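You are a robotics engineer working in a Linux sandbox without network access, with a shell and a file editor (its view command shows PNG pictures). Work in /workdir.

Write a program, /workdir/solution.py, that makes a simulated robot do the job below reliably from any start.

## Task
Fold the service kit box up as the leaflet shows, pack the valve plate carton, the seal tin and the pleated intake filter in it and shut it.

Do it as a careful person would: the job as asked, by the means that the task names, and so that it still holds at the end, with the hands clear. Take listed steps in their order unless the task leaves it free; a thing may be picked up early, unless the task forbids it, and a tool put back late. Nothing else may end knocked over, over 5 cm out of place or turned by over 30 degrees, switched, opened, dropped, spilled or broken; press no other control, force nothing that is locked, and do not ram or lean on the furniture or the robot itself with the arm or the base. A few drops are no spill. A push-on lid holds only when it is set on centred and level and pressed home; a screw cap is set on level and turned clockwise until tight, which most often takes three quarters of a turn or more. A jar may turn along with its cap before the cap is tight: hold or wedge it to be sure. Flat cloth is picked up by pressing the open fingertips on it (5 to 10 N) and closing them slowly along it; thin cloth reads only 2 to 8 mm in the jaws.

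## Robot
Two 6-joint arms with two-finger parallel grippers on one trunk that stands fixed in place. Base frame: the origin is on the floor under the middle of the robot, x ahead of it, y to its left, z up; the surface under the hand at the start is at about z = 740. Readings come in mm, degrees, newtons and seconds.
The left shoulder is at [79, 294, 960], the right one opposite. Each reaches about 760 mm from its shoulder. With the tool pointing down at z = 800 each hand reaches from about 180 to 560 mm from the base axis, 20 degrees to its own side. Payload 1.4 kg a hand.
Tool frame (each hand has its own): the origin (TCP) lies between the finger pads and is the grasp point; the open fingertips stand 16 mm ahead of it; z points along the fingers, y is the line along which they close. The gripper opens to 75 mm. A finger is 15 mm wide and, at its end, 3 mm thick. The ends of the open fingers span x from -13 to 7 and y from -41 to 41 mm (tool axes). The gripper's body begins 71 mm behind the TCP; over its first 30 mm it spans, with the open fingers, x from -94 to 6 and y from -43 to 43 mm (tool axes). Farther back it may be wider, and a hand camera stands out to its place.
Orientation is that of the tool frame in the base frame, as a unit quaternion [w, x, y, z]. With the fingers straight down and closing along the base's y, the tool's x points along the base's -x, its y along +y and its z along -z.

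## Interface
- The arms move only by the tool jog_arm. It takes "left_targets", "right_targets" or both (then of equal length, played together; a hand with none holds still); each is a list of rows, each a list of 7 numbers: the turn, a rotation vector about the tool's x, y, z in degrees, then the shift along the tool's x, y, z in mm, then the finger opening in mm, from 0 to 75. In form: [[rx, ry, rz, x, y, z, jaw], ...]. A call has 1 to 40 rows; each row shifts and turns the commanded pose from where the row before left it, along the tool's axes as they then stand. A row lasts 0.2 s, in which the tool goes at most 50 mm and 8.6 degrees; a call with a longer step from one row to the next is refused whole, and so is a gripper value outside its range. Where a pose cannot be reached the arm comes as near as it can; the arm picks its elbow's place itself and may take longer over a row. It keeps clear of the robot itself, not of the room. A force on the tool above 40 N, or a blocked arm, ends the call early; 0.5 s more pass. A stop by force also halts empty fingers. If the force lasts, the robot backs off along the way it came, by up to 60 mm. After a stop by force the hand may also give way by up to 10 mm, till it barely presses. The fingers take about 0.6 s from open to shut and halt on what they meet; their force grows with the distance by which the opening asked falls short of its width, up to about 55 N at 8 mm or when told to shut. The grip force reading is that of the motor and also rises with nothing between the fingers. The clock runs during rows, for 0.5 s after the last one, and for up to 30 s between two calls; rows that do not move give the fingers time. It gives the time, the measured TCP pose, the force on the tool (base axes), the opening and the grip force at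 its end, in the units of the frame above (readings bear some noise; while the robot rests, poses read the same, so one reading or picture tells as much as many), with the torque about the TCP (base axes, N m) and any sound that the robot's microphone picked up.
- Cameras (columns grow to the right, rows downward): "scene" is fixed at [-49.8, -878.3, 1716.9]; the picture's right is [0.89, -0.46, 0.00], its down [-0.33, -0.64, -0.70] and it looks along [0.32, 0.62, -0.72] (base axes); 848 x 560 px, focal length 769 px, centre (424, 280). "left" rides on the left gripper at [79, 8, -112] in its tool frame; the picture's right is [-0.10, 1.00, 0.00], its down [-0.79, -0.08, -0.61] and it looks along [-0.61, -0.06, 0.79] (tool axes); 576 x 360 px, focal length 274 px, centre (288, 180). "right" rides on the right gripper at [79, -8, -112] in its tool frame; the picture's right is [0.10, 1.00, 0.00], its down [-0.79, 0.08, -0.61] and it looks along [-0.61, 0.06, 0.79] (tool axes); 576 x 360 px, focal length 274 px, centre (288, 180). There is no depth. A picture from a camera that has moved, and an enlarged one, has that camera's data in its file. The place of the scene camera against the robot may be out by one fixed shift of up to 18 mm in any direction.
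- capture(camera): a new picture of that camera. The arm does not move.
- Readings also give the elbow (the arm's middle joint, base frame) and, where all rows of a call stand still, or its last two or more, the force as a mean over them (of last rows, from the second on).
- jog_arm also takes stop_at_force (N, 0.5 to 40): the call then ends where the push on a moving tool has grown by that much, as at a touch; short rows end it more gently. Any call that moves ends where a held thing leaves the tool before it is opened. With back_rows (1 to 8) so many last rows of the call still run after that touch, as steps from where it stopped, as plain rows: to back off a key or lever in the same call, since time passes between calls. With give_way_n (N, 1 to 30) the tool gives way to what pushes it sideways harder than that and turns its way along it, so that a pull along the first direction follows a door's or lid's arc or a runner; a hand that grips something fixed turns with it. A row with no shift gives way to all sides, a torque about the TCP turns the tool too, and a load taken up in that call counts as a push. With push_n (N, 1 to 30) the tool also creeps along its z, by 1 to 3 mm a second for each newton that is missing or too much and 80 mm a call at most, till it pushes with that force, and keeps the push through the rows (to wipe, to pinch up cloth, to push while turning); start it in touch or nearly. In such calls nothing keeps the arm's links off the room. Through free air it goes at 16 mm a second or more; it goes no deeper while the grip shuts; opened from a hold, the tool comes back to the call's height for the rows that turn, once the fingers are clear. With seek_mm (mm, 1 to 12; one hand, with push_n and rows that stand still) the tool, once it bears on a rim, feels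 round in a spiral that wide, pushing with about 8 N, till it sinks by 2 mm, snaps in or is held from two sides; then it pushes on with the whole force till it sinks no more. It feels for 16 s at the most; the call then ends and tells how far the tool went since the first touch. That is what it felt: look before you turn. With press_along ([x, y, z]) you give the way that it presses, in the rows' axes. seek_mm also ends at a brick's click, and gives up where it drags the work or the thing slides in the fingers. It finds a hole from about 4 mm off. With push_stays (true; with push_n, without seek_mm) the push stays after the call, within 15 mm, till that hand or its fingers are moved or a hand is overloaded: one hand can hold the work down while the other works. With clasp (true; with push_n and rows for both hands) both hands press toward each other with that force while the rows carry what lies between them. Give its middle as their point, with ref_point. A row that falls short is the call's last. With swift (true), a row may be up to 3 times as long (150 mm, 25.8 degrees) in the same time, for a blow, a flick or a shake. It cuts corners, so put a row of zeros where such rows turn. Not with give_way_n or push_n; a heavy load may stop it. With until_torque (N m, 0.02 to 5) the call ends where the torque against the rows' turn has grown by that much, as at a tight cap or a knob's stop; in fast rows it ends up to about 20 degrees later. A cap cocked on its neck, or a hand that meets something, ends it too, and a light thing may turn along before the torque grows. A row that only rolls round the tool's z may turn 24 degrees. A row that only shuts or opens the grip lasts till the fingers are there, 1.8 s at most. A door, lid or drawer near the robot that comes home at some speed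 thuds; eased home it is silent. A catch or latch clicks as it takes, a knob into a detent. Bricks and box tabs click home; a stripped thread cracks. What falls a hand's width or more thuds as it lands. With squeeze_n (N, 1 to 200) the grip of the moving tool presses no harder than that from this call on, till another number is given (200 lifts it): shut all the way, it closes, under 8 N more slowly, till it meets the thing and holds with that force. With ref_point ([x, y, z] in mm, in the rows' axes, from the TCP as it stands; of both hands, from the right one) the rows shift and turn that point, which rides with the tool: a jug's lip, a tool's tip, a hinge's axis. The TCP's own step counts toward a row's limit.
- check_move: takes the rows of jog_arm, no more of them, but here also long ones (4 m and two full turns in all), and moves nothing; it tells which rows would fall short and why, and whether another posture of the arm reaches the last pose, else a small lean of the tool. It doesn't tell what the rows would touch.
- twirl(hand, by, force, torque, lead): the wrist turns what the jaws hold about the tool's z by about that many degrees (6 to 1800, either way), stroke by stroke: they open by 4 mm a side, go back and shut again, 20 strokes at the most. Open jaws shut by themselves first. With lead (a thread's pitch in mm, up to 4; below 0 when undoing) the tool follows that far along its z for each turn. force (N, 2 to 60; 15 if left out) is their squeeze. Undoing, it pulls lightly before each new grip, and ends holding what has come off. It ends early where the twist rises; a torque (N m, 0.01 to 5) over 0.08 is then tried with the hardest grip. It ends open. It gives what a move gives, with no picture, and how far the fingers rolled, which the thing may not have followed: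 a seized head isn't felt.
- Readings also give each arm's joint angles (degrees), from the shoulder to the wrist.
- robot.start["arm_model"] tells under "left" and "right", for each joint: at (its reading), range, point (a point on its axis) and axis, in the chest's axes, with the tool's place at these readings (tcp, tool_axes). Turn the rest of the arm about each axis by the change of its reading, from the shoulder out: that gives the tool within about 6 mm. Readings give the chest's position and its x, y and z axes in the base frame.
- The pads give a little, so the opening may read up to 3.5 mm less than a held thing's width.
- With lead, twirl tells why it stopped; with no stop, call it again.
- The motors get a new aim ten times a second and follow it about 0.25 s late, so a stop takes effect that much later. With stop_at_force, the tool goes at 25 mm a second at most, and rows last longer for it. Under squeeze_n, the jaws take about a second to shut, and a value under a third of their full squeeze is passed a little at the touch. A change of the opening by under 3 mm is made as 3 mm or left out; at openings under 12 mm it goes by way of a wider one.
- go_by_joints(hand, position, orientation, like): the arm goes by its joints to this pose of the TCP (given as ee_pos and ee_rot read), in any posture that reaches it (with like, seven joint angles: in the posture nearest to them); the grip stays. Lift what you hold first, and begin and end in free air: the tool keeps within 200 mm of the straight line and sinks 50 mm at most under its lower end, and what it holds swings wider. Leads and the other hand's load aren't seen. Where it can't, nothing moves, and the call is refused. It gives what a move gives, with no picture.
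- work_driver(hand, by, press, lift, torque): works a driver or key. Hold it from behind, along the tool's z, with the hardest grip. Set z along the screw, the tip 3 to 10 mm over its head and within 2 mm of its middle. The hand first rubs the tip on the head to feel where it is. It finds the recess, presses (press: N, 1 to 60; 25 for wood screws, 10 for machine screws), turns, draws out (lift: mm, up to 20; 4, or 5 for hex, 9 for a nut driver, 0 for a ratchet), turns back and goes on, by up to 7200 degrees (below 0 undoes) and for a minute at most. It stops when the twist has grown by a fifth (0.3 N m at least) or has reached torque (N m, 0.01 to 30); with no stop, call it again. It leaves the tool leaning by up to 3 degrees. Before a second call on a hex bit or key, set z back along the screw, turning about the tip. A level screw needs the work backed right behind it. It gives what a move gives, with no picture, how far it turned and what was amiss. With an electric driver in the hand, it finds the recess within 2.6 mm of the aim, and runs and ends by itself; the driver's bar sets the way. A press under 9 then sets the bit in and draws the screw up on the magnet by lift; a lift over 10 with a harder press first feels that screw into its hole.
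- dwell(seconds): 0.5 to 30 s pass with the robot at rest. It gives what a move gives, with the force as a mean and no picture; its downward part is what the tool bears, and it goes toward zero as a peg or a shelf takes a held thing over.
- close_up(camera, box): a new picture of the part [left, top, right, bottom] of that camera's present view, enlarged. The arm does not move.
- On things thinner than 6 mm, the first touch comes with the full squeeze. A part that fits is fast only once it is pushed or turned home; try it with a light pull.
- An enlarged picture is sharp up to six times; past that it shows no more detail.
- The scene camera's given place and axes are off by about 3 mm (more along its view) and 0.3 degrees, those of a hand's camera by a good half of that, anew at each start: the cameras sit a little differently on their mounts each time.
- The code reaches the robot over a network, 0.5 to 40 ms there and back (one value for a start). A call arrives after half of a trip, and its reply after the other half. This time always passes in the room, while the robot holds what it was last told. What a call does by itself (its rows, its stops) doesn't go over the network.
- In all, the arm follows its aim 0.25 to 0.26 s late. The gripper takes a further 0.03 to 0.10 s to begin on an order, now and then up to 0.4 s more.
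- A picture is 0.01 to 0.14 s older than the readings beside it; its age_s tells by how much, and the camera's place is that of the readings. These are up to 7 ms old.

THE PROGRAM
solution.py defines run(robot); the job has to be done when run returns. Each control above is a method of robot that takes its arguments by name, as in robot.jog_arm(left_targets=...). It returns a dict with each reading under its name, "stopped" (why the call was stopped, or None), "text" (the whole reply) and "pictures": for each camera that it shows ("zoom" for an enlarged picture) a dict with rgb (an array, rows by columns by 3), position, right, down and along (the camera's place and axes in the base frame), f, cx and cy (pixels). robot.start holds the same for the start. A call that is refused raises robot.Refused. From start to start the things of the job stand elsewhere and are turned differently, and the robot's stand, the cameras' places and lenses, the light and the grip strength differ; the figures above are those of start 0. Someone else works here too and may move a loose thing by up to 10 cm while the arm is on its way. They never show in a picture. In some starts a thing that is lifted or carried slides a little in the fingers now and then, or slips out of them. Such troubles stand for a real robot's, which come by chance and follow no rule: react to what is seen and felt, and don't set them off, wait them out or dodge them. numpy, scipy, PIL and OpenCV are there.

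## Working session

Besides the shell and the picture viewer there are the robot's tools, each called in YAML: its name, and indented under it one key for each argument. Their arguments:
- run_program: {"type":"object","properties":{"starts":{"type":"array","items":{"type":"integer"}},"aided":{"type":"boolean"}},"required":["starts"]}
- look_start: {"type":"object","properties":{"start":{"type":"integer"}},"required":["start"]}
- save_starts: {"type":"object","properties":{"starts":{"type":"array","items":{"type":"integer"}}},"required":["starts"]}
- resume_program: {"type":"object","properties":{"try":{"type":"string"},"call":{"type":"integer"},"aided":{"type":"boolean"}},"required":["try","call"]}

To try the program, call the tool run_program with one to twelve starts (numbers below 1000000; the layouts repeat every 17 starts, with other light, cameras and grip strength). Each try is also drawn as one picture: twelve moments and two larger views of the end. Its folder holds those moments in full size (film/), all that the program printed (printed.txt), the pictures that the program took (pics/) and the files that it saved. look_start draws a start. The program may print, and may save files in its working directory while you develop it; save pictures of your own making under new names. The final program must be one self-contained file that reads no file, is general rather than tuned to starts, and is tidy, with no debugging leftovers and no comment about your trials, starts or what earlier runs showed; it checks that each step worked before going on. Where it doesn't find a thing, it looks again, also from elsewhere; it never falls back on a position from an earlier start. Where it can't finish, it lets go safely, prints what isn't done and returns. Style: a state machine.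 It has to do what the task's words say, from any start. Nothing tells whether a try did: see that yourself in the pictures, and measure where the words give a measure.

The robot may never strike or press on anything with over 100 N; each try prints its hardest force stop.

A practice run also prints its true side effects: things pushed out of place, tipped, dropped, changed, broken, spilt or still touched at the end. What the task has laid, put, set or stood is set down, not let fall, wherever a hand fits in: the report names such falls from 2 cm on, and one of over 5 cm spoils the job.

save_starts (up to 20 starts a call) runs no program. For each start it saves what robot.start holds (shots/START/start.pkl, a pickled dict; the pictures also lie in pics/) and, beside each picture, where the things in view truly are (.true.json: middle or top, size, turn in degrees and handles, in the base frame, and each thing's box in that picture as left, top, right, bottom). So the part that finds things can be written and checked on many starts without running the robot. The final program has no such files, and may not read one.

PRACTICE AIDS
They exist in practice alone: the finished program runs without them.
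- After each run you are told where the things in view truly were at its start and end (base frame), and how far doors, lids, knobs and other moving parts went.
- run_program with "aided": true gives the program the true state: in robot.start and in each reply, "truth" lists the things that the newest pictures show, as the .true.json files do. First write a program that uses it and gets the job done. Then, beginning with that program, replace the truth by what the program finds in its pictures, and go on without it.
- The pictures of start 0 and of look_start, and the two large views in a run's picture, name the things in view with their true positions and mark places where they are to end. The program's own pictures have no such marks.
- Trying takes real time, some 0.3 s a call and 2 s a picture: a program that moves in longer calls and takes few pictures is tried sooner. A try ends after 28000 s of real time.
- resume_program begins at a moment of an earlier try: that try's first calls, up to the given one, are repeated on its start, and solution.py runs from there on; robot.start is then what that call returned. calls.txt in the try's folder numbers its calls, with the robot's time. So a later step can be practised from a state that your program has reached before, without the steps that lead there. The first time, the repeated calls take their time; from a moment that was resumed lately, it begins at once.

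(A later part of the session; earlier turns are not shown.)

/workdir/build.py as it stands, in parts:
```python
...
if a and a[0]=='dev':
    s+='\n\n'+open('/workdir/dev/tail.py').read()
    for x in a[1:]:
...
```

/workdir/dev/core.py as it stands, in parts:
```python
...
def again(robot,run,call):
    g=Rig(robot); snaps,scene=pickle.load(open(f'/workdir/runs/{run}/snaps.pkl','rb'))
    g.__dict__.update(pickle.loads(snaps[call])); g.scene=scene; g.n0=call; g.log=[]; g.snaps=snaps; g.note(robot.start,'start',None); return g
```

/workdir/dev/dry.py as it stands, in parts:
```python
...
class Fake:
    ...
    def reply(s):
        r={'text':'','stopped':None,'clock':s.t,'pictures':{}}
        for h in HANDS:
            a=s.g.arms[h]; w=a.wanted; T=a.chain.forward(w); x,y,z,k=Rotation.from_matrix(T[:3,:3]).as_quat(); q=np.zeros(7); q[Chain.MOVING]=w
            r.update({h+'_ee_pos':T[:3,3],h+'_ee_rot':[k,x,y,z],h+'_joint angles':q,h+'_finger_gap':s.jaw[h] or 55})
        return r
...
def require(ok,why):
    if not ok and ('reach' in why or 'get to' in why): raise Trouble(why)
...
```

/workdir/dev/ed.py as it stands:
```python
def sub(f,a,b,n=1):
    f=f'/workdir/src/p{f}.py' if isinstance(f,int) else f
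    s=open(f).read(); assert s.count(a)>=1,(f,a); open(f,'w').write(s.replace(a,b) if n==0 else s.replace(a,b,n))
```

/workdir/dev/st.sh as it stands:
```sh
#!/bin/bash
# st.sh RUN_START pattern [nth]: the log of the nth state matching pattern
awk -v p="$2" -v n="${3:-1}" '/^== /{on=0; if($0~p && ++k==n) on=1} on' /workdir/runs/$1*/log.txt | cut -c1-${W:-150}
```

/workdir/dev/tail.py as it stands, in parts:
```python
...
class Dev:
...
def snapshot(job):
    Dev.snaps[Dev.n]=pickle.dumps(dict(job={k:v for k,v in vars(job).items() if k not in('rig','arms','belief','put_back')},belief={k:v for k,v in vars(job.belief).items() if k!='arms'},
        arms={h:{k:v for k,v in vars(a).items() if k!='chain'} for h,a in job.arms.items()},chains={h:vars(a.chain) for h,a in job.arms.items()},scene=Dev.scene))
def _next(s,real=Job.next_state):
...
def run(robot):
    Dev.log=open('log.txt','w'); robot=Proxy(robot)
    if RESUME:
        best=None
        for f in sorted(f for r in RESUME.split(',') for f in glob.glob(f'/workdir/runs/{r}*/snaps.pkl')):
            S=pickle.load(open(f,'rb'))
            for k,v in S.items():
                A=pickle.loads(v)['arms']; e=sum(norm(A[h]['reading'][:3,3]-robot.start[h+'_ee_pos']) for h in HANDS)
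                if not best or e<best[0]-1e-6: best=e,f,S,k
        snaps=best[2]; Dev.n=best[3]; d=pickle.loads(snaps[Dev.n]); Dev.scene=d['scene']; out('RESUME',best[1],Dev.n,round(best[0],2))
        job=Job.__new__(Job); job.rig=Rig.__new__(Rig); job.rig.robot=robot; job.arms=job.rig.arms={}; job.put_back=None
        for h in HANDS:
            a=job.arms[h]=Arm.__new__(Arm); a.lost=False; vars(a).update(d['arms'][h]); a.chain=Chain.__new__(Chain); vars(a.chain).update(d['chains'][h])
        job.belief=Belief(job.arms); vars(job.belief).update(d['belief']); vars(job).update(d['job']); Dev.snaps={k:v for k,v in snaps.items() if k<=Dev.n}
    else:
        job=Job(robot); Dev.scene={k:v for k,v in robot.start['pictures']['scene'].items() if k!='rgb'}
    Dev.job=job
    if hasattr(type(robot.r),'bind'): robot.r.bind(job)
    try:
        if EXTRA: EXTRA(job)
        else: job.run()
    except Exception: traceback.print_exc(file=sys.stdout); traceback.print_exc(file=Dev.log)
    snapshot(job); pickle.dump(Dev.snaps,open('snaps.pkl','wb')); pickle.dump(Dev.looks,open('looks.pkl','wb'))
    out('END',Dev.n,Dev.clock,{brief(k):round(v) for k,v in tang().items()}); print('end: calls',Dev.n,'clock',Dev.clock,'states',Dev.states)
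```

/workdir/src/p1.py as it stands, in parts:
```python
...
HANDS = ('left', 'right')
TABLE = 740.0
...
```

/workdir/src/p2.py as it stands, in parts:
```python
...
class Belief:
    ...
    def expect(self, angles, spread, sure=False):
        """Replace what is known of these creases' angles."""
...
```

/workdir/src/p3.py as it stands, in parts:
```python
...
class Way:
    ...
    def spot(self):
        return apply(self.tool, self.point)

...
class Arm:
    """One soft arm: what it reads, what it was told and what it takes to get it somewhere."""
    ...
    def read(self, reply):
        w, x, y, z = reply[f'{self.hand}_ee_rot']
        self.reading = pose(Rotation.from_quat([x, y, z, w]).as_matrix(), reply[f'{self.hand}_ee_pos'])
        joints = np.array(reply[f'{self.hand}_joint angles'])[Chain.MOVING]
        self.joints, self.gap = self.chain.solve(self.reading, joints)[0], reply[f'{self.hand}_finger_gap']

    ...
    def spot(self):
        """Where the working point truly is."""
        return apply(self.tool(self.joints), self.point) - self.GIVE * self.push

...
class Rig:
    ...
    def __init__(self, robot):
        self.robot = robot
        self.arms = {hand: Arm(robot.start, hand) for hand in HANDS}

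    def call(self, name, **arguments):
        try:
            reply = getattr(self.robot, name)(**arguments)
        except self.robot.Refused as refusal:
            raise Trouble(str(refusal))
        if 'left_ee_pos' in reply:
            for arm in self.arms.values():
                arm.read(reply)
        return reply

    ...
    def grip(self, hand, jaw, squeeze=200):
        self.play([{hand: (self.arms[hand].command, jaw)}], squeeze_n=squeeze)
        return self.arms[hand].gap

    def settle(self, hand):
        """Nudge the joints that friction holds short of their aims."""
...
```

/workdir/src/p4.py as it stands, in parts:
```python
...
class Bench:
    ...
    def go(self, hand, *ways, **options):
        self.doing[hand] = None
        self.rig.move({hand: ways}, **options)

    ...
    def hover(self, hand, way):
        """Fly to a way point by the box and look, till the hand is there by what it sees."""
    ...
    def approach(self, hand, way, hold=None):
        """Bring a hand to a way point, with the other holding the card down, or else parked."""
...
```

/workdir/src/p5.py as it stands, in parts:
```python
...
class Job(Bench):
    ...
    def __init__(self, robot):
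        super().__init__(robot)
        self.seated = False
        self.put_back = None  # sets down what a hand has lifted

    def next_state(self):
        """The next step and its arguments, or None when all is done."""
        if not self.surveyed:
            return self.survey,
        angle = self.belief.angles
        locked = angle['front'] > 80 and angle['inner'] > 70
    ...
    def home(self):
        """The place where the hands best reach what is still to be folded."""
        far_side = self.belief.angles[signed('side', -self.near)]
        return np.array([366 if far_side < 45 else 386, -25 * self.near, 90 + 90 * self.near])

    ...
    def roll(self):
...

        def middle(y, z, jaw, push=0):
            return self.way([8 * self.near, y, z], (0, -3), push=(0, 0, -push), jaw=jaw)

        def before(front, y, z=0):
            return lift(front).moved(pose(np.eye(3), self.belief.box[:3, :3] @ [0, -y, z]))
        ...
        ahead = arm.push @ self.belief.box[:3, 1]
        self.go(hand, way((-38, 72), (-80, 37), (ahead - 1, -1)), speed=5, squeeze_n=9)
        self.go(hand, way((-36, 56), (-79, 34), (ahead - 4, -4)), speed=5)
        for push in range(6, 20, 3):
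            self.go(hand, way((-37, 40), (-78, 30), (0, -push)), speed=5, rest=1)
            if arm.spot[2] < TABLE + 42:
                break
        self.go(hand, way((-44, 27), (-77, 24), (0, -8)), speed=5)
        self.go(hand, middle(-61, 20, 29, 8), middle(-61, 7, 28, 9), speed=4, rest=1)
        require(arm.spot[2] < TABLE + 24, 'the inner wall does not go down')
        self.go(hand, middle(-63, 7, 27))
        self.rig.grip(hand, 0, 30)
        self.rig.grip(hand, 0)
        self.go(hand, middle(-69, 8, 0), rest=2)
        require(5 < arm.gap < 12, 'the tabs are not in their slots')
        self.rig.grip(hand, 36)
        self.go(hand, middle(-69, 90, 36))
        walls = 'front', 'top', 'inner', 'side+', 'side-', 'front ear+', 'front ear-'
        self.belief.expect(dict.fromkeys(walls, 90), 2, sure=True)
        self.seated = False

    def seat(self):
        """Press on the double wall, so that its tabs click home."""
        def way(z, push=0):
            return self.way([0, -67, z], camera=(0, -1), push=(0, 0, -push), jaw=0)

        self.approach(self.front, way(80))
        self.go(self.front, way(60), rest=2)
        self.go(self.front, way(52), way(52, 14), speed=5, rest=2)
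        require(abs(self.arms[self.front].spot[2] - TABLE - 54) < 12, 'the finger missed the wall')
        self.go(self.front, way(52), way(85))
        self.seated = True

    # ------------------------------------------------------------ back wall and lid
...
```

```bash
cd /workdir && W=190 dev/st.sh 092_start11 roll; W=190 dev/st.sh 092_start11 seat; W=190 dev/st.sh 092_start11 hook; tail -5 runs/092_start11/log.txt; cat src/p2.py
```

```text
== 262 t=465 roll
 263 park:975 l[-78,354,175] e[3,-1,5] g75 |
 264 roll:1562 r[-6,-174,73] e[2,-3,2] g75 |
 265 hold:1014 l[-27,14,73] e[-2,0,-2] g0 |
  look 266 l 140/0 box6,0,-0 front=7(6) top=56(54) inner=28(32)
 267 hold:1015 l[-27,15,22] e[-2,1,-2] g0 |
 269 hold:1017 l[-25,13,5] e[0,-1,2] f[0,-1,-6] g0 |
 270 hold:1018 l[-25,14,3] e[0,0,0] f[0,-3,-20] g0 |
 271 roll:1562 r[-6,-173,74] e[2,-1,3] g75 |
  look 272 r 237/0 box5,-1,-1
 273 roll:1564 r[-5,-137,6] e[3,2,2] g75 |
 277 roll:1567 r[-5,-117,9] e[3,-1,2] f[0,0,2] g75 | front=8
 278 roll:1568 r[-5,-113,19] e[3,-1,2] f[0,2,4] g75 | front=21
 279 roll:1570 r[-5,-109,27] e[3,-4,1] f[0,2,3] g75 | front=31
 280 roll:1570 r[-5,-104,31] e[3,-7,-2] f[-1,3,3] g75 | front=38
 281 roll:1570 r[-7,-83,42] e[1,4,6] f[-1,5,3] g75 | front=70 side+=78 side-=79 fe+=84 fe-=85
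 282 roll:1571 r[-7,-75,45] e[1,5,7] f[-1,5,2] g75 | front=81 top=51 fe+=96 fe-=92
 283 roll:1571 r[-7,-74,45] e[1,6,7] f[-1,6,0] g75 | front=83 fe+=98 fe-=95
 284 roll:1571 r[-7,-73,45] e[1,7,7] f[-1,6,-1] g75 | fe+=100 fe-=97
 285 roll:1573 r[-8,-32,78] e[0,6,6] f[0,5,-1] g60 | top=48 fe+=92 fe-=89
 286 roll:1574 r[-7,-32,54] e[1,4,-2] f[0,2,-4] g48 | top=56 inner=45 side+=84 side-=83
 287 roll:1576 r[-7,-39,30] e[1,-2,-10] f[0,0,-6] g41 | front=87 top=78 inner=56 side+=88 side-=88 fe+=89
 288 roll:1579 r[-8,-45,13] e[0,-1,-14] f[0,0,-8] g35 | top=90 inner=64
 289 roll:1580 r[-8,-59,4] e[0,2,-3] f[0,0,-9] g29 | front=89 top=93
  TEXT 290 stopped in row 2 (right hand): the held thing left the tool
 291 roll:1582 r[-7,-60,5] e[1,3,-2] g27 | top=90 inner=69
 292 roll:1583 grip r[-7,-62,5] e[1,1,-2] g21 | top=85 inner=80
 293 roll:1584 grip r[-8,-67,6] e[0,-4,-1] g9 | top=73 inner=107
 294 roll:1585 r[-7,-69,6] e[1,0,-2] g9 |
 295 roll:1587 grip r[-7,-69,6] e[1,0,-2] g36 | top=70
 296 roll:1588 r[-7,-70,87] e[1,-1,-3] g36 |
== 296 t=512 seat
 297 park:975 l[-79,353,173] e[1,-1,3] g75 |
 299 seat:1598 r[1,-71,79] e[1,-4,-1] g0 |
  look 301 r 171/0 box5,1,-1 top=90(70) inner=90(106)
 302 seat:1599 r[1,-70,61] e[1,-3,1] g0 |
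 303 seat:1600 r[-2,-71,52] e[-2,-4,0] f[0,0,-14] g0 | inner=105
 304 seat:1602 r[4,-67,82] e[4,0,-3] g0 |
== 236 t=421 hook
 237 park:975 l[-79,353,171] e[0,-2,1] g75 | front=13 box=380,30,742,3
 238 hook:1524 r[-7,-122,17] e[-4,-1,-1] g44 |
 239 hold:1014 l[-3,153,71] e[-3,3,-4] g0 |
  look 240 l 148/0 box6,-1,-0 front=15(13) top=56(59)
 241 hold:1015 l[-2,152,22] e[-2,2,-2] g0 |
 244 hold:1017 l[1,151,5] e[1,1,2] f[0,-1,-6] g0 |
 245 hold:1018 l[0,151,4] e[0,1,1] f[0,-2,-20] g0 |
 246 hook:1524 r[-1,-122,18] e[2,-1,-0] g44 |
  look 247 r 234/3 box6,-1,-1
 248 hook:1527 r[-1,-122,19] e[2,-2,-1] g44 |
 249 hook:1528 grip r[0,-120,20] e[3,1,0] g2 |
 250 hook:1529 grip r[0,-120,20] e[3,1,0] g2 |
 251 hook:1531 r[-1,-124,11] e[2,-4,1] f[0,-8,-1] g2 | front=1 top=78 inner=8
 252 hook:1532 l[-2,154,3] e[-1,5,-0] f[0,7,-23] g0 |
 253 hook:1534 r[-2,-125,11] e[1,-5,1] f[0,-12,-1] g2 | top=87 inner=12
 254 hook:1534 r[-1,-124,12] e[2,-4,2] f[0,-13,-2] g2 | top=95
 255 hook:1534 r[-1,-123,13] e[2,-3,3] f[0,-14,-2] g2 | top=101 inner=15
 256 hook:1534 r[-1,-123,13] e[2,-3,3] f[0,-16,-2] g2 | inner=22
 257 hook:1534 r[0,-123,14] e[3,-3,4] f[0,-17,-2] g2 | inner=29
 258 hook:1534 r[0,-125,14] e[3,-5,4] f[0,-19,-2] g2 | top=80 inner=56
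 259 hook:1535 wait | top=70 inner=67
 260 hook:1537 r[1,-122,15] e[4,0,1] g2 | front=6 top=54 inner=32
 261 hook:1538 grip r[1,-122,15] e[4,0,1] g44 |
 262 hook:1539 r[1,-118,16] e[4,4,1] g44 |
 322 pry:1332 l[-50,200,26] e[0,0,1] g75 | wing-=15
== 322 t=557 pry wing+ left
 323 withdraw:1173 l[-50,201,26] e[0,1,1] g75 |
 324 park:975 l[-81,357,172] e[-1,1,2] g75 |
END 324 561.3 {'front': 89, 'top': 71, 'inner': 103, 'back': 0, 'lid': 0, 'flap': 0, 'side+': 88, 'side-': 88, 'fe+': 90, 'fe-': 90, 'be+': 90, 'be-': 89, 'wing+': 0, 'wing-': 15}


# ---------------------------------------------------------------- pictures

def ramp(value, zero, one):
    return np.clip((value - zero) / (one - zero), 0, 1)


def sample(image, pixels):
    grid = np.asarray(pixels, 'f4').reshape(len(pixels), -1, 2)
    return cv2.remap(image, grid[..., 0], grid[..., 1], cv2.INTER_LINEAR).reshape(pixels.shape[:-1])


class Picture:
    """A hand camera's picture, taken with open jaws and sorted by colour."""

    # the open gripper as the left camera sees it
    GRIPPER = np.array([(214, 151), (97, 270), (155, 359), (449, 359), (507, 278), (468, 226),
                        (360, 139), (358, 160), (373, 268), (300, 274), (290, 305), (224, 310),
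                        (222, 175)])
    # the outline of one open finger's end in the tool frame
    FINGER = np.array([(-12.5, 37.5, 8.5), (-4, 37.5, 16.8), (5.6, 37.5, 15.6), (5.5, 40.5, 16.1),
                       (5.5, 45, -8.8)])
    SHIFTS = np.dstack(np.meshgrid(*[np.arange(-12, 12.1, 0.25)] * 2)).reshape(-1, 2)

    def __init__(self, hand, data):
        self.hand, self.focal = hand, data['f']
        self.centre = np.array([data['cx'], data['cy']]) - 0.5
        self.read = pose_from_axes([data[k] for k in ('right', 'down', 'along')], data['position'])
        self.camera = self.read
        self.shape = data['rgb'].shape[:2]
        gripper = self.GRIPPER if hand == 'left' else self.GRIPPER * [-1, 1] + [575, 0]
        hidden = cv2.fillPoly(np.zeros(self.shape, 'u1'), [gripper.astype('i4')], 1)
        self.open = (1 - cv2.dilate(hidden, np.ones((19, 19)))).astype('f4')

        rgb = cv2.GaussianBlur(data['rgb'].astype('f4'), (0, 0), 0.8)
        grey = rgb[320:350, 220:360].mean((0, 1))  # the gripper's body gives the white balance
        r, g, b = (rgb * (grey.mean() / grey).astype('f4')).transpose(2, 0, 1)
        total = r + g + b + 15
        self.light, self.green = g, g - r
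        self.mat = ramp((g - r) / total, 0.02, 0.09) * ramp((g - b) / total, -0.01, 0.02)
        self.card = ramp((r - g) / total, 0.02, 0.045) * ramp((r - b) / total, 0.06, 0.1)
        self.amber = ramp((g - b) / total, 0.08, 0.13) * (r > g)
        dark = ramp(total / (3 * grey.mean() + 15), 1.7, 1.4) * ramp(abs(g - r) / total, 0.05, 0.03)
        self.cues = {'carton': ramp((b - r) / total, 0.18, 0.26) * ramp((b - g) / total, 0.04, 0.1),
                     'tin': ramp((r - g) / total, 0.17, 0.24) * ramp((g - b) / total, 0.08, 0.04),
                     'filter': dark * self.open}

    def project(self, points):
        """Pixels of points in the camera's frame."""
        return points[..., :2] / np.maximum(points[..., 2:], 5) * self.focal + self.centre

    def finger_match(self, corners, side):
        """For each shift, how well a finger's outline (camera frame) lies on a dark to light edge."""
        points, directions = along_outline(self.project(corners), 1.5)
        normals = side * directions[:, 1::-1] * [1, -1]
        pixels = points[:, :2] + self.SHIFTS[:, None]
        step = sample(self.light, pixels + normals) - sample(self.light, pixels - normals)
        return np.clip(step, -20, 20).mean(1)

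    def on_plane(self, pixel, z):
        ray = self.camera[:3, :3] @ [*((pixel - self.centre) / self.focal), 1]
        return (self.camera[:3, 3] + ray * (z - self.camera[2, 3]) / min(ray[2], -1e-3))[:2]

    def from_above(self, image, grid):
        """An image's values at the grid's points on the table."""
        return sample(image, self.project(apply(inverse(self.camera), grid)))

    def paint(self, mask, points, hull=False):
        """Fill a polygon that is given in the camera's frame, as far as it is before the lens."""
        if points[:, 2].min() < 20:
            kept = []
            for a, b in zip(points, np.roll(points, -1, 0)):
                if a[2] >= 20:
                    kept.append(a)
                if (a[2] >= 20) != (b[2] >= 20):
                    kept.append(a + (b - a) * (20 - a[2]) / (b[2] - a[2]))
            points = np.array(kept)
        if len(points):
            pixels = np.round(self.project(points) * 16).astype('i4')
            cv2.fillPoly(mask, [cv2.convexHull(pixels) if hull else pixels], 255, shift=4)
        return mask

    def silhouette(self, view, angles, names=PANELS):
        """The mask of these panels; view takes the box's frame to the camera's."""
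        frames, mask = panel_frames(angles), np.zeros(self.shape, 'u1')
        for name in names:
            for z in (0, CARD / 2, CARD):
                self.paint(mask, apply(view @ frames[name], at_height(PANELS[name][3], z)))
        return mask

    def outline(self, view, angles):
        """Points on the box's silhouette: their panels, places on them, pixels and normals."""
        frames, mask, found = panel_frames(angles), self.silhouette(view, angles), []
        for index, (name, (points, directions)) in enumerate(EDGES.items()):
            frame = view @ frames[name]
            low, high, ahead = (self.project(apply(frame, points + step))
                                for step in (0, [0, 0, CARD], directions))
            across = (ahead - low)[:, ::-1] * [1, -1]
            across /= np.linalg.norm(across, axis=1, keepdims=True) + 1e-9
            for normals in (across, -across):
                upper = ((high - low) * normals).sum(1, keepdims=True) > 0
                pixels = np.where(upper, high, low)
                inside, near, far = (sample(mask, pixels + k * normals) for k in (-1.5, 2, 4))
                keep = (inside > 128) & (near < 60) & (far < 60) & (apply(frame, points)[:, 2] > 20)
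                keep &= ((pixels > 4) & (pixels < np.array(self.shape[::-1]) - 5)).all(1)
                places = points + upper * [0, 0, CARD]
                found.append((np.full(keep.sum(), index), places[keep], pixels[keep], normals[keep]))
        return [np.concatenate(column) for column in zip(*found)]

    def edges_near(self, pixels, normals, reach):
        """How far along each normal the card gives way to the mat, and where it does at all."""
        steps = np.arange(-reach - 7, reach + 5.0)
        line = pixels[:, None] + steps[:, None] * normals[:, None]
        mat, card = (np.c_[np.zeros(len(line)), np.cumsum(sample(image, line), 1)]
                     for image in (self.mat, self.card))
        i = np.arange(7, len(steps) - 3)
        score = (mat[:, i + 4] - 2 * mat[:, i] + mat[:, i - 4]) / 4
        score *= ramp(card[:, i] - card[:, i - 7], 0, 2.5)
        best = (score - 0.25 * abs(steps[i] - 0.5) / reach).argmax(1)
        fine = steps[i][best, None] - 0.5 + np.arange(-3, 3.1, 0.5)
        green = sample(self.green, pixels[:, None] + fine[..., None] * normals[:, None])
        weight = np.maximum(np.diff(green, axis=1), 0) ** 2 + 1e-9
        offsets = (weight * (fine[:, 1:] - 0.25)).sum(1) / weight.sum(1)
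        return offsets, score[np.arange(len(line)), best] > 0.5

    def agreement(self, view, angles):
        """For each panel, how many outline points the picture bears out and how many it refutes."""
        panels, _, pixels, normals = self.outline(view, angles)
        right = wrong = np.zeros(0, bool)
        if len(panels):
            offsets, found = self.edges_near(pixels, normals, 4)
            right = found & (abs(offsets) < 2)
            wrong = ~right & ((sample(self.mat, pixels - 3 * normals) > 0.6)
                              | (sample(self.card, pixels + 3 * normals) > 0.6))
        return [np.bincount(panels[which], minlength=len(PANELS)) for which in (right, wrong)]

    def best_angles(self, view, angles, doubt):
        """The angles in doubt, near the expected ones, that cover most card and least mat."""
        own = carried_by(next(iter(doubt)))
        others = self.silhouette(view, angles, [name for name in PANELS if name not in own])
        gain = (self.card - self.mat) * (cv2.dilate(others, np.ones((5, 5))) == 0)
        step = (3, 6, 15)[len(doubt) - 1]
        tried = itertools.product(*[range(low, high + 1, step) for low, high in doubt.values()])
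        tried = np.array([[angles[name] for name in doubt], *tried], float)
        masks = (self.silhouette(view, {**angles, **dict(zip(doubt, row))}, own) for row in tried)
        scores = np.array([cv2.mean(gain, mask)[0] * cv2.countNonZero(mask) for mask in masks])
        fitting = tried[scores > scores.max() - max(40, 0.04 * abs(scores.max()))]
        return dict(zip(doubt, min(fitting, key=lambda row: norm(row - tried[0]))))

    def box_guesses(self, around, angles, shift, swing):
        """The best few places (x, y, yaw) for the box within shift and swing of a place."""
        cell, half = 5, 68
        steps = np.arange(-half - shift // cell, half + shift // cell + 1) * cell
        grid = np.dstack([*np.meshgrid(around[0] + steps, around[1] + steps),
                          np.full((len(steps),) * 2, TABLE)])
        evidence = self.from_above(self.card - self.mat, grid)
        eye, frames, guesses = self.camera[:3, 3], panel_frames(angles), []
        for yaw in around[2] + np.arange(-swing, swing + 1, 4):
            shadow = np.zeros((2 * half + 1,) * 2, 'f4')
            for name, panel in PANELS.items():
                points = apply(on_table(*around[:2], yaw) @ frames[name], at_height(panel[3], 1))
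                stretch = (eye[2] - TABLE) / np.maximum(eye[2] - points[:, 2:], 30)
                cast = (eye + (points - eye) * stretch)[:, :2] - around[:2]
                cv2.fillPoly(shadow, [np.round(cast / cell + half).astype('i4')], 1)
            _, score, _, best = cv2.minMaxLoc(cv2.matchTemplate(evidence, shadow, cv2.TM_CCORR))
            guesses.append((score, *(around[:2] + steps[half + np.array(best)]), yaw))
        chosen = []
        for _, *place in sorted(guesses, reverse=True):
            if len(chosen) < 4 and all(abs(wrap(place[2] - other[2])) > 12 for other in chosen):
                chosen.append(np.array(place))
        return chosen

    def item_mask(self, name, place, grow=0, whole=True):
        """An item's silhouette at (x, y, yaw), or that of its top."""
        outline, height, _ = ITEMS[name]
        outline = np.array(outline) * (1 + grow / norm(outline[0]))
        points = np.vstack([at_height(outline, z) for z in (height * (not whole), height)])
        points = apply(inverse(self.camera) @ on_table(*place), points)
        return self.paint(np.zeros(self.shape, 'u1'), points, hull=True) > 0

    def blobs(self, name):
        """Where on the table there are patches of an item's colour of about the right size."""
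        cue = cv2.morphologyEx((self.cues[name] > 0.5).astype('u1'), cv2.MORPH_CLOSE, np.ones((5, 5)))
        _, _, stats, middles = cv2.connectedComponentsWithStats(cue)
        for area, middle in zip(stats[1:, cv2.CC_STAT_AREA], middles[1:]):
            spot = self.on_plane(middle, TABLE + ITEMS[name][1])
            if area > 20 and 130 < spot[0] < 720 and abs(spot[1]) < 660:
                if 0.05 < area / (self.item_mask(name, [*spot, 0]).sum() + 1) < 1.8:
                    yield spot

    def sightings(self, name):
        """The places (x, y, yaw) where an item shows, each with its size in pixels."""
        cue, found = self.cues[name], []
        ground = np.minimum(self.mat + self.card * (1 - cue), 1)
        thing = (1 - 2 * ground) * self.open
        # the wall of the tin mirrors the mat, and that of the filter is the colour of card
        whole = name == 'carton'
        moves = np.vstack([np.zeros(3), np.eye(3), -np.eye(3)])

        def score(place):
            return thing[self.item_mask(name, place, whole=whole)].sum()

        for spot in self.blobs(name):
            place = max((np.array([*spot, yaw]) for yaw in range(0, 180, 15 if whole else 180)), key=score)
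            for step in (8, 8, 8, 4, 4, 4, 2, 2, 2, 1, 1, 1):
                place = max(place + step * moves * [1, 1, whole], key=score)
            inside = self.item_mask(name, place, whole=whole)
            ring = self.item_mask(name, place, 12) & ~self.item_mask(name, place, 4)
            middle = self.project(apply(inverse(self.camera) @ on_table(*place), [0, 0, 10]))
            size, margin = inside.sum(), min(*middle, *(self.shape[::-1] - middle))
            if not size or margin < 0.3 * math.sqrt(size) or self.open[inside].mean() < 0.75:
                continue
            alone = (ground * self.open)[ring].sum() > 0.6 * self.open[ring].sum()
            pleats = name != 'filter' or self.amber[self.item_mask(name, place)].mean() > 0.02
            if alone and pleats and thing[inside].mean() > 0.25 and cue[inside].mean() > 0.1:
                found.append((place, size))
        return sorted(found, key=lambda sighting: -sighting[1])


def true_mount(mount, pictures):
    """Correct the camera's place on the hand by where its pictures show the fingertips."""
    equations, shifts = [], []
    for side in (1, -1):
        corners = apply(inverse(mount), Picture.FINGER * [1, side, 1])
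        match = sum(picture.finger_match(corners, side) for picture in pictures)
        x, y, z = corners.mean(0)
        equations += list(np.array([[1, 0, -x / z], [0, 1, -y / z]]) * pictures[0].focal / z)
        shifts += list(Picture.SHIFTS[match.argmax()])
    return mount @ pose(np.eye(3), -np.linalg.lstsq(equations, shifts, rcond=None)[0])


class Belief:
    """A Kalman filter over the box's place, its crease angles and the joints' reading errors.

    The state has 12 numbers for each arm (fixed errors, then those that change with the posture),
    the box's x, y and yaw, and the angles.
    """

    FIXED = np.array([1.5, 2.5, 3, 3.5, 2, 4])
    CHANGING = np.array([0.25, 0.3, 0.4, 0.6, 0.3, 0.6])
    PLACE, ANGLES = slice(24, 27), slice(27, None)
    CHAINS = [{'front': (0, 90), 'top': (0, 90), 'inner': (0, 105)}, {'back': (0, 96), 'lid': (0, 96)},
              *({name: (0, 120)} for name in CREASES[5:])]

    def __init__(self, arms):
        self.arms, self.found, self.calibrated = arms, False, set()
        self.doubts = {}  # by the first crease of a chain: the limits of angles that may be far off
        spread = np.r_[self.FIXED, self.CHANGING, self.FIXED, self.CHANGING, 300, 300, 90,
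                       np.full(len(CREASES), 0.3)]
        self.state, self.covariance = np.zeros(len(spread)), np.diag(spread ** 2)
        self.state[self.PLACE] = 400, 0, 0

    @property
    def place(self):
        return self.state[self.PLACE].copy()

    @property
    def box(self):
        return on_table(*self.place)

    @property
    def angles(self):
        return dict(zip(CREASES, self.state[self.ANGLES]))

    def doubt(self, limits):
        self.doubts[next(iter(limits))] = limits

    def expect(self, angles, spread, sure=False):
        """Replace what is known of these creases' angles."""
        for name, angle in angles.items():
            if sure:
                self.doubts.pop(name, None)
            i = self.ANGLES.start + CREASES.index(name)
            self.covariance[i] = self.covariance[:, i] = 0
            self.state[i], self.covariance[i, i] = angle, spread ** 2

    def disturb(self, shift, swing, place=None):
        """The box may have moved by about this much, from where it was or from a new place."""
        self.covariance[self.PLACE, self.PLACE] += np.diag([shift, shift, swing]) ** 2
        if place is not None:
            self.state[self.PLACE] = *place[:2], self.place[2] + wrap(place[2] - self.place[2])

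    def errors(self, hand, state):
        return state[12 * HANDS.index(hand):][:12].reshape(2, 6).sum(0)

    def camera(self, picture, state):
        arm = self.arms[picture.hand]
        return arm.chain.forward(picture.joints + self.errors(picture.hand, state)) @ arm.lens

    def view(self, picture, state):
        view = inverse(self.camera(picture, state)) @ on_table(*state[self.PLACE])
        return view, dict(zip(CREASES, state[self.ANGLES]))

    def advance(self, picture):
        """Let what may have changed since the last picture grow less certain."""
        arm = self.arms[picture.hand]
        picture.joints = arm.chain.solve(picture.read @ inverse(arm.mount), arm.joints)[0]
        moved, arm.last_seen = picture.joints - arm.last_seen, picture.joints
        kept = np.exp(-abs(moved) / 25 - norm(moved) / 60)
        i = np.arange(6) + 6 + 12 * HANDS.index(picture.hand)
        self.state[i] *= kept
        self.covariance[i] *= kept[:, None]
        self.covariance[:, i] *= kept
        self.covariance[i, i] += (1 - kept ** 2) * self.CHANGING ** 2
        creep = np.where(self.state[self.ANGLES] > 5, 1.5, 0.4)
        self.covariance[self.ANGLES, self.ANGLES] += np.diag(creep ** 2)
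        self.disturb(1, 0.3)

    def residuals(self, picture, state, panels, places, targets, normals):
        """How far the outline points are from their edges, and how that goes with the state."""
        view, angles = self.view(picture, state)
        frames = np.array([view @ frame for frame in panel_frames(angles).values()])
        points = np.einsum('nij,nj->ni', frames[panels, :3], at_height(places, 1))
        pull = np.c_[normals, -(normals * points[:, :2]).sum(1) / points[:, 2]]
        pull *= picture.focal / points[:, 2:]
        jacobian = np.zeros((len(points), len(state)))
        first, back = 12 * HANDS.index(picture.hand), inverse(view)
        for i in [*range(first, first + 6), 24, 25, 26]:
            nudged = self.view(picture, state + 0.01 * np.eye(len(state))[i])[0] @ back
            jacobian[:, i] = ((apply(nudged, points) - points) * pull).sum(1) / 0.01
        jacobian[:, first + 6:first + 12] = jacobian[:, first:first + 6]
        for i, name in enumerate(CREASES):
            _, point, axis, _ = PANELS[name]
            lever = points - apply(frames[i + 1], [*point, CARD / 2])
            motion = np.cross(frames[i + 1, :3, :2] @ np.radians(axis), lever)
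            jacobian[:, self.ANGLES.start + i] = (motion * pull).sum(1) * MOVES_WITH[panels, i]
        return ((picture.project(points) - targets) * normals).sum(1), jacobian

    def fit(self, picture, state, reaches):
        """Draw the model's outline onto the picture's edges, from this state on."""
        prior = information = np.linalg.inv(self.covariance)
        for reach in (*reaches, 6, 4, 3):
            panels, places, pixels, normals = picture.outline(*self.view(picture, state))
            if len(panels) < 10:
                break
            offsets, found = picture.edges_near(pixels, normals, reach)
            edges = [a[found] for a in (panels, places, pixels + offsets[:, None] * normals, normals)]
            scale = max(0.6, reach / 5)
            for _ in range(3):
                misses, jacobian = self.residuals(picture, state, *edges)
                weighted = jacobian.T / (1 + (misses / scale) ** 2) / (3 * scale) ** 2
                information = weighted @ jacobian + prior
                pull = weighted @ misses + prior @ (state - self.state)
                state = state - np.linalg.solve(information, pull)
        right, wrong = picture.agreement(*self.view(picture, state))
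        return Fit(state, np.linalg.inv(information), right, wrong)

    def refit(self, picture, fit, doubts):
        """Search the angles in doubt and fit again."""
        for doubt in doubts:
            state = fit.state.copy()
            self.expect(picture.best_angles(*self.view(picture, state), doubt), 6)
            for i in (self.ANGLES.start + CREASES.index(name) for name in doubt):
                state[i] = self.state[i]
            fit = self.fit(picture, state, (10,))
        return fit

    def update(self, picture, wide=False):
        """Take in a picture; a wide view may also correct any angle. Returns whether the box shows."""
        self.advance(picture)
        picture.camera = self.camera(picture, self.state)
        before, best = (self.state.copy(), self.covariance.copy()), None
        for start in self.starting_points(picture):
            fit = self.refit(picture, self.fit(picture, *start), self.doubts.values())
            self.state = before[0].copy()
            if not best or fit.merit > best.merit + 10:
                best = fit
            if best.sure and self.found:
                break
        if wide and self.found and not best.sure and best.right.sum() > 40:
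            wrong = dict(zip(PANELS, best.wrong))
            best = self.refit(picture, best, [c for c in self.CHAINS if sum(map(wrong.get, c)) > 4])
        if not best.sure or not self.found and best.right.sum() < 80:
            self.state, self.covariance = before
            return False
        self.state, self.covariance, self.found = best.state, best.covariance, True
        right = dict(zip(PANELS, best.right))
        self.doubts = {first: doubt for first, doubt in self.doubts.items()
                       if sum(right[name] for name in carried_by(first)) < 8}
        self.calibrated.add(picture.hand)
        self.arms[picture.hand].errors = self.errors(picture.hand, self.state)
        picture.camera = self.camera(picture, self.state)
        return True

    def starting_points(self, picture):
        """States to fit from: the expected one, then those with the box where a search finds it."""
        if self.found:
            yield self.state.copy(), (10,)
            yield self.state.copy(), (30, 18, 10)
        window = (140, 32) if self.found else (300, 180)
        guesses = picture.box_guesses(self.place, self.angles, *window)
        if picture.hand in self.calibrated:
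            self.disturb(60, 20)
        for guess in guesses:
            state = self.state.copy()
            state[self.PLACE] = guess
            yield state, (30, 18, 10)


class Fit:
    """A state fitted to a picture, with the outline points for and against it by panel."""

    def __init__(self, state, covariance, right, wrong):
        self.state, self.covariance, self.right, self.wrong = state, covariance, right, wrong
        self.merit = right.sum() - 2 * wrong.sum()
        self.sure = right.sum() >= 25 and wrong.sum() < 0.15 * right.sum()
```

```bash
cd /workdir && ls runs/052* runs/053*; tail -30 runs/052*/printed.txt | cut -c1-220; head -30 runs/053*/printed.txt | cut -c1-220; grep -l -i click runs/*/printed.txt runs/*/log.txt 2>/dev/null
```

```text
runs/052_start6:
calls.txt
film
film.png
log.pkl
pics
printed.txt
snaps.pkl
solution.py

runs/053_start6:
calls.txt
film
film.png
log.pkl
pics
printed.txt
see_237.pkl
see_242.pkl
see_245.pkl
see_267.pkl
see_284.pkl
see_299.pkl
see_312.pkl
snaps.pkl
solution.py
down #218 l[  6 -59   1] e[-2  1 -5] ff[ 0  0 -7] g27 | 371 -37 741 177.0 front=89 top=98 inner=60 side+=91 side-=90 fear+=90 fear-=90 bear+=78 bear-=77
    0.6 27.3 [89.4, 97.6, 59.5]
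pinch #220 l[  6 -61   3] e[-2  1 -3] ff[0 0 0] g21 | 371 -37 741 177.0 top=84 inner=81 side+=89
    19.5 21.0 [88.6, 83.7, 81.2]
pinch #221 l[  7 -66   4] e[-1 -4 -2] ff[0 0 0] g8 | 371 -37 741 177.0 top=72 inner=108 side-=88
    44.0 8.4 [90.2, 71.8, 108.5]
-5 #222 l[  8 -68   3] e[ 0  0 -4] ff[0 0 0] g9 | 371 -37 741 177.0 
    46.5 9.0 [90.5, 72.7, 107.5]
3 #223 l[  5 -68   4] e[-3  0 -3] ff[0 0 0] g9 | 371 -37 741 177.0 
    45.0 8.7 [89.8, 72.0, 108.3]
0 #224 l[  8 -68   3] e[ 0  0 -4] ff[0 0 0] g8 | 371 -37 741 177.0 
    43.8 8.4 [89.9, 73.0, 107.3]
open #226 l[  8 -68   7] e[0 0 0] ff[0 0 0] g40 | 371 -37 741 177.0 top=78 inner=101
    0.1 40.5 [89.5, 78.0, 100.9]
up #227 l[  3 -66 100] e[-5  2  0] ff[0 0 0] g40 | 371 -37 741 177.0 
    0.1 40.5 [89.5, 79.3, 99.7]
TEXT 233 ['heard: click, click']
seat #233 l[ -1 -66  49] e[-1  0 -2] ff[  0   0 -14] g0 | 371 -37 742 177.0 front=90 top=83 inner=96 side+=89 side-=89 fear+=90 fear-=90 bear+=78 bear-=77
  see 237 left 142 0.18 [ 0.3  0.1 -0.3  1.7 -1.  -1.3] {} B [370.7 -36.3 177.3] 
  see 242 left 141 0.14 [ 0.3  0.1  0.3  2.9 -3.2 -2.9] {} B [372.4  37.2 179.9] 
left #242 l[ -8 -61  83] e[-4  4  3] ff[0 0 0] g75 | 373 34 742 180.0 
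  see 245 right 112 0.12 [ 0.3  0.4  0.1  4.3 -0.2  0.1] {} B [371.   37.6 179.7] 
63 57/18 54/6 52/8 |49/6 |49/6 |49/10 |48/8 |48/7 |48/10 #263 r[ 70 202   3] e[0 2 0] ff[ -4   0 -17] g48 | 373 34 742 180.0 wing+=24
  see 267 right 76 0.17 [ 0.3  0.7 -0.1  2.8 -2.9 -1. ] {} B [370.2  36.7 179.6] 
58 58/10 |58/10 |58/10 |58/8 |58/6 |9/0 #279 r[-42 196   0] e[22 -4 -3] ff[  4   0 -17] g9 | 372 35 742 180.0 wing+=7 wing-=4
TROUBLE slipped
  see 284 right 72 0.21 [ 0.  -0.   0.   0.8 -0.1 -0.3] {} B [369.9  36.5 179.5] 
TROUBLE no edge
  see 299 right 28 1.42 [ 0.   0.2  0.2  1.4 -0.  -0.1] {} B [369.9  36.5 179.5] FAILED
TROUBLE no edge
  see 312 right 27 1.47 [ 0.1  0.4  0.4  2.7 -0.4  0. ] {} B [369.9  36.5 179.5] FAILED
TROUBLE no edge
TROUBLE gave up
end #322 l[ -9 -62  90] e[-5  3 11] ff[0 0 0] g75 r[-98 195  37] e[ 5 -5 -3] ff[0 0 0] g75 | 370 36 742 178.0 
runs/053_start6/printed.txt
runs/076_start11/log.txt
```

```bash
cd /workdir && grep -i -B6 -A3 click runs/07[5-9]*/log.txt runs/08*/log.txt | cut -c1-220 | head -80; grep -i "tab\b\|tabs\|slot" -r shots/0/*.json start0/pics/*.json 2>/dev/null | cut -c1-600 | head
```

```text
runs/076_start11/log.txt- 249 roll:1497 r[-5,-59,5] e[3,2,-2] f[0,0,-7] g27 | front=89 top=98 inner=60 fe+=90 fe-=90
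runs/076_start11/log.txt- 250 roll:1498 r[-5,-60,6] e[3,3,-1] g27 |
runs/076_start11/log.txt- 251 roll:1499 grip r[-5,-61,6] e[3,2,-1] g22 | top=87 inner=76 side+=89 side-=89
runs/076_start11/log.txt- 252 roll:1500 grip r[-6,-67,6] e[2,-4,-1] g9 | top=71 inner=110
runs/076_start11/log.txt- 253 roll:1501 r[-4,-69,6] e[4,0,-2] g9 |
runs/076_start11/log.txt- 254 roll:1503 grip r[-5,-71,6] e[3,-2,-2] g36 | top=80 inner=99
runs/076_start11/log.txt:  TEXT 255 heard: click, click
runs/076_start11/log.txt- 255 roll:1504 r[-4,-71,88] e[4,-2,-2] g36 |
runs/076_start11/log.txt-== 255 t=424 seat
runs/076_start11/log.txt- 256 park:949 l[-82,355,168] e[1,-3,-2] g75 |
```

```bash
cd /workdir && cp src/p5.py bak/p5_092.py && cat > /tmp/e.py <<'EOF'
exec(open('dev/ed.py').read())
sub(3,"""        self.arms = {hand: Arm(robot.start, hand) for hand in HANDS}
""","""        self.arms = {hand: Arm(robot.start, hand) for hand in HANDS}
        self.clicks = 0  # how many have been heard
""")
sub(3,"""        if 'left_ee_pos' in reply:
""","""        self.clicks += ''.join(re.findall('heard:.*', reply['text'])).count('click')
        if 'left_ee_pos' in reply:
""")
sub(5,"""        def middle(y, z, jaw, push=0):
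            return self.way([8 * self.near, y, z], (0, -3), push=(0, 0, -push), jaw=jaw)

""","")
sub(5,"""        self.go(hand, middle(-61, 20, 29, 8), middle(-61, 7, 28, 9), speed=4, rest=1)
        require(arm.spot[2] < TABLE + 24, 'the inner wall does not go down')
        self.go(hand, middle(-63, 7, 27))
        self.rig.grip(hand, 0, 30)
        self.rig.grip(hand, 0)
        self.go(hand, middle(-69, 8, 0), rest=2)
        require(5 < arm.gap < 12, 'the tabs are not in their slots')
        self.rig.grip(hand, 36)
        self.go(hand, middle(-69, 90, 36))
        walls = 'front', 'top', 'inner', 'side+', 'side-', 'front ear+', 'front ear-'
        self.belief.expect(dict.fromkeys(walls, 90), 2, sure=True)
        self.seated = False

    def seat(self):
        \"\"\"Press on the double wall, so that its tabs click home.\"\"\"
        def way(z, push=0):
            return self.way([0, -67, z], camera=(0, -1), push=(0, 0, -push), jaw=0)

        self.approach(self.front, way(80))
        self.go(self.front, way(60), rest=2)
        self.go(self.front, way(52), way(52, 14), speed=5, rest=2)
        require(abs(self.arms[self.front].spot[2] - TABLE - 54) < 12, 'the finger missed the wall')
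        self.go(self.front, way(52), way(85))
        self.seated = True
""","""        self.go(hand, self.astride(-61, 20, 29, 8), self.astride(-61, 7, 28, 9), speed=4, rest=1)
        require(arm.spot[2] < TABLE + 24, 'the inner wall does not go down')
        self.pinch()

    def astride(self, y, z, jaw, push=0):
        return self.way([8 * self.near, y, z], (0, -3), push=(0, 0, -push), jaw=jaw)

    def pinch(self):
        \"\"\"Squeeze the double wall shut, then ease off and stroke its tabs down into their slots.\"\"\"
        hand = self.front
        self.go(hand, self.astride(-63, 9, 27))
        self.rig.clicks = 0
        self.rig.grip(hand, 0, 30)
        self.rig.grip(hand, 0)
        self.go(hand, self.astride(-69, 8, 0), rest=2)
        require(5 < self.arms[hand].gap < 12, 'the double wall does not shut')
        self.rig.grip(hand, 6)
        self.rig.grip(hand, 9.3)
        self.go(hand, self.astride(-69, 2, 9.3, 12), speed=3, rest=2)
        self.rig.grip(hand, 36)
        self.go(hand, self.astride(-69, 8, 36), self.astride(-69, 90, 36))
        walls = 'front', 'top', 'inner', 'side+', 'side-', 'front ear+', 'front ear-'
        self.belief.expect(dict.fromkeys(walls, 90), 2, sure=True)

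    def seat(self):
        \"\"\"Press on the double wall till its tabs click home; if they do not, pinch it again.\"\"\"
        hand = self.front

        def way(z, push=0):
            return self.way([0, -65.5, z], camera=(0, -1), push=(0, 0, -push), jaw=0)

        self.approach(hand, way(80))
        self.go(hand, way(60), rest=2)
        self.rig.settle(hand)
        self.go(hand, way(52), way(52, 10), way(52, 22), speed=5, rest=3)
        self.go(hand, way(52), way(85))
        if not self.seated:
            self.hover(hand, self.astride(-63, 75, 40))
            self.go(hand, self.astride(-63, 9, 40), speed=12, rest=1)
            self.pinch()
""")
sub(5,"""        self.seated = False
        self.put_back = None  # sets down what a hand has lifted
""","""        self.put_back = None  # sets down what a hand has lifted

    @property
    def seated(self):
        \"\"\"Whether both tabs of the double wall have clicked home.\"\"\"
        return self.rig.clicks >= 2
""")
EOF
python /tmp/e.py && python - <<'EOF'
import re
s=open('/workdir/dev/tail.py').read()
s=s.replace("scene=Dev.scene))","scene=Dev.scene,clicks=job.rig.clicks))").replace("job.put_back=None\n","job.put_back=None; job.rig.clicks=d.get('clicks',0); d['job'].pop('seated',0)\n")
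open('/workdir/dev/tail.py','w').write(s)
EOF
cat dev/dry.py; grep -n "t=465\|465\." runs/092_start11/calls.txt | head; sed -n 260,265p runs/092_start11/calls.txt | cut -c1-150; head -3 runs/092_start11/calls.txt | cut -c1-150; wc -l runs/092_start11/calls.txt
```

```text
# dry run of solution.py (dev build) on ideal kinematics: dry.py START [dx dy]
import sys,os,json,pickle
os.makedirs('/tmp/dry',exist_ok=True); os.chdir('/tmp/dry')
exec(open('/workdir/solution.py').read())
class Fake:
    Refused=KeyError
    def __init__(s,st):
        s.start=pickle.load(open(f'/workdir/shots/{st}/start.pkl','rb')); s.t=0; s.warn={}
        s.start['truth']=[t for f in glob.glob(f'/workdir/shots/{st}/pics/*.true.json') for t in json.load(open(f))['things']]
    def bind(s,job): s.g=job; s.T={h:a.command.copy() for h,a in job.arms.items()}; s.q={h:a.joints.copy() for h,a in job.arms.items()}; s.jaw={h:a.jaw for h,a in job.arms.items()}
    def reply(s):
        r={'text':'','stopped':None,'clock':s.t,'pictures':{}}
        for h in HANDS:
            a=s.g.arms[h]; w=a.wanted; T=a.chain.forward(w); x,y,z,k=Rotation.from_matrix(T[:3,:3]).as_quat(); q=np.zeros(7); q[Chain.MOVING]=w
            r.update({h+'_ee_pos':T[:3,3],h+'_ee_rot':[k,x,y,z],h+'_joint angles':q,h+'_finger_gap':s.jaw[h] or 55})
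        return r
    def jog_arm(s,left_targets=None,right_targets=None,**kw):
        R={h:r for h,r in zip(HANDS,(left_targets,right_targets)) if r}; worst={}
        for i in range(len(next(iter(R.values())))):
            for h,rows in R.items():
                r=rows[i]; assert norm(r[:3])<8.6 and norm(r[3:6])<50; s.T[h]=s.T[h]@pose(turn(r[:3]),r[3:6]); s.jaw[h]=r[6]; k=s.g.arms[h].chain; s.q[h],e=k.solve(s.T[h],s.q[h])
                m=np.minimum(s.q[h]-k.low,k.high-s.q[h])
                if m.min()<3: worst[h[0]+f' J{m.argmin()+1}']=1
                if s.q[h][2]<30: worst[h[0]+' J3']=min(round(s.q[h][2]),worst.get(h[0]+' J3',99))
                x,y,z=apply(s.T[h],Arm.BULK[:,:3]).T; c=np.linalg.norm(np.maximum([x-158,abs(y)-436,abs(z-848)-23],0),axis=0)-Arm.BULK[:,3]
                if c.min()<10: worst[h[0]+' plate']=min(round(c.min()),worst.get(h[0]+' plate',99))
            d=min(norm(apply(s.T['left'],[-43.6,0,-a])-apply(s.T['right'],[-43.6,0,-b])) for a in (170,240) for b in (170,240))
            if d<165: worst['guard']=min(round(d),worst.get('guard',999))
            s.t+=.2
        s.t+=.5
        if worst:
            out('   !!',worst)
            for k,v in worst.items(): key=(LAST[0],k); s.warn[key]=min(v,s.warn.get(key,999))
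        return s.reply()
    def dwell(s,seconds): s.t+=seconds; return s.reply()
    def capture(s,camera): r=s.reply(); r['pictures'][camera]=s.start['pictures'][camera]; return r
    def close_up(s,**k): return s.reply()
LAST=['']
def require(ok,why):
    if not ok and ('reach' in why or 'get to' in why): raise Trouble(why)
def upd(s,p,wide=False):
    p.joints=s.arms[p.hand].joints
    if not s.found: t=Dev.truth['service kit box']; s.state[s.PLACE]=*np.add(t['centre'][:2],OFF),t['yaw']; s.found=True
    return True
def sight(s,name):
    t=Dev.truth.get(LONG[name],dict(centre=[350,300],yaw=0)); return [(Dev.job.items.get(name,np.array([*t['centre'][:2],t['yaw']])),100)]
def nx(s,real=Job.next_state):
    st=real(s); LAST[0]=st and ' '.join(map(str,[st[0].__name__,*st[1:]])); s.bare[8:55,:]=s.bare[55:115,:]=True; SEQ.append(LAST[0]); return st
Belief.update=upd; Picture.sightings=sight; true_mount=lambda m,p:m; Job.next_state=nx; Arm.GIVE=0; Arm.learn_friction=lambda s,b:None
OFF=[float(x) for x in sys.argv[2:4]] or [0,0]
for st in sys.argv[1].split(','):
    Dev.n=0; Dev.truth={}; Dev.shown={}; Dev.states=0; SEQ=[]; f=Fake(st); print('==',st,end=' '); run(f)
    print('  ',[x for x in SEQ if x and re.match('move|drag|pry side',x)]); print('  ',' ; '.join(f'{a}: {b} {v}' for (a,b),v in f.warn.items()))
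260 461.3 s jog_arm
261 463.2 s jog_arm
262 464.7 s jog_arm
263 468.7 s jog_arm
264 471.0 s jog_arm
265 474.8 s jog_arm
1 1.8 s jog_arm
2 1.8 s capture
3 1.8 s capture
324 runs/092_start11/calls.txt
```

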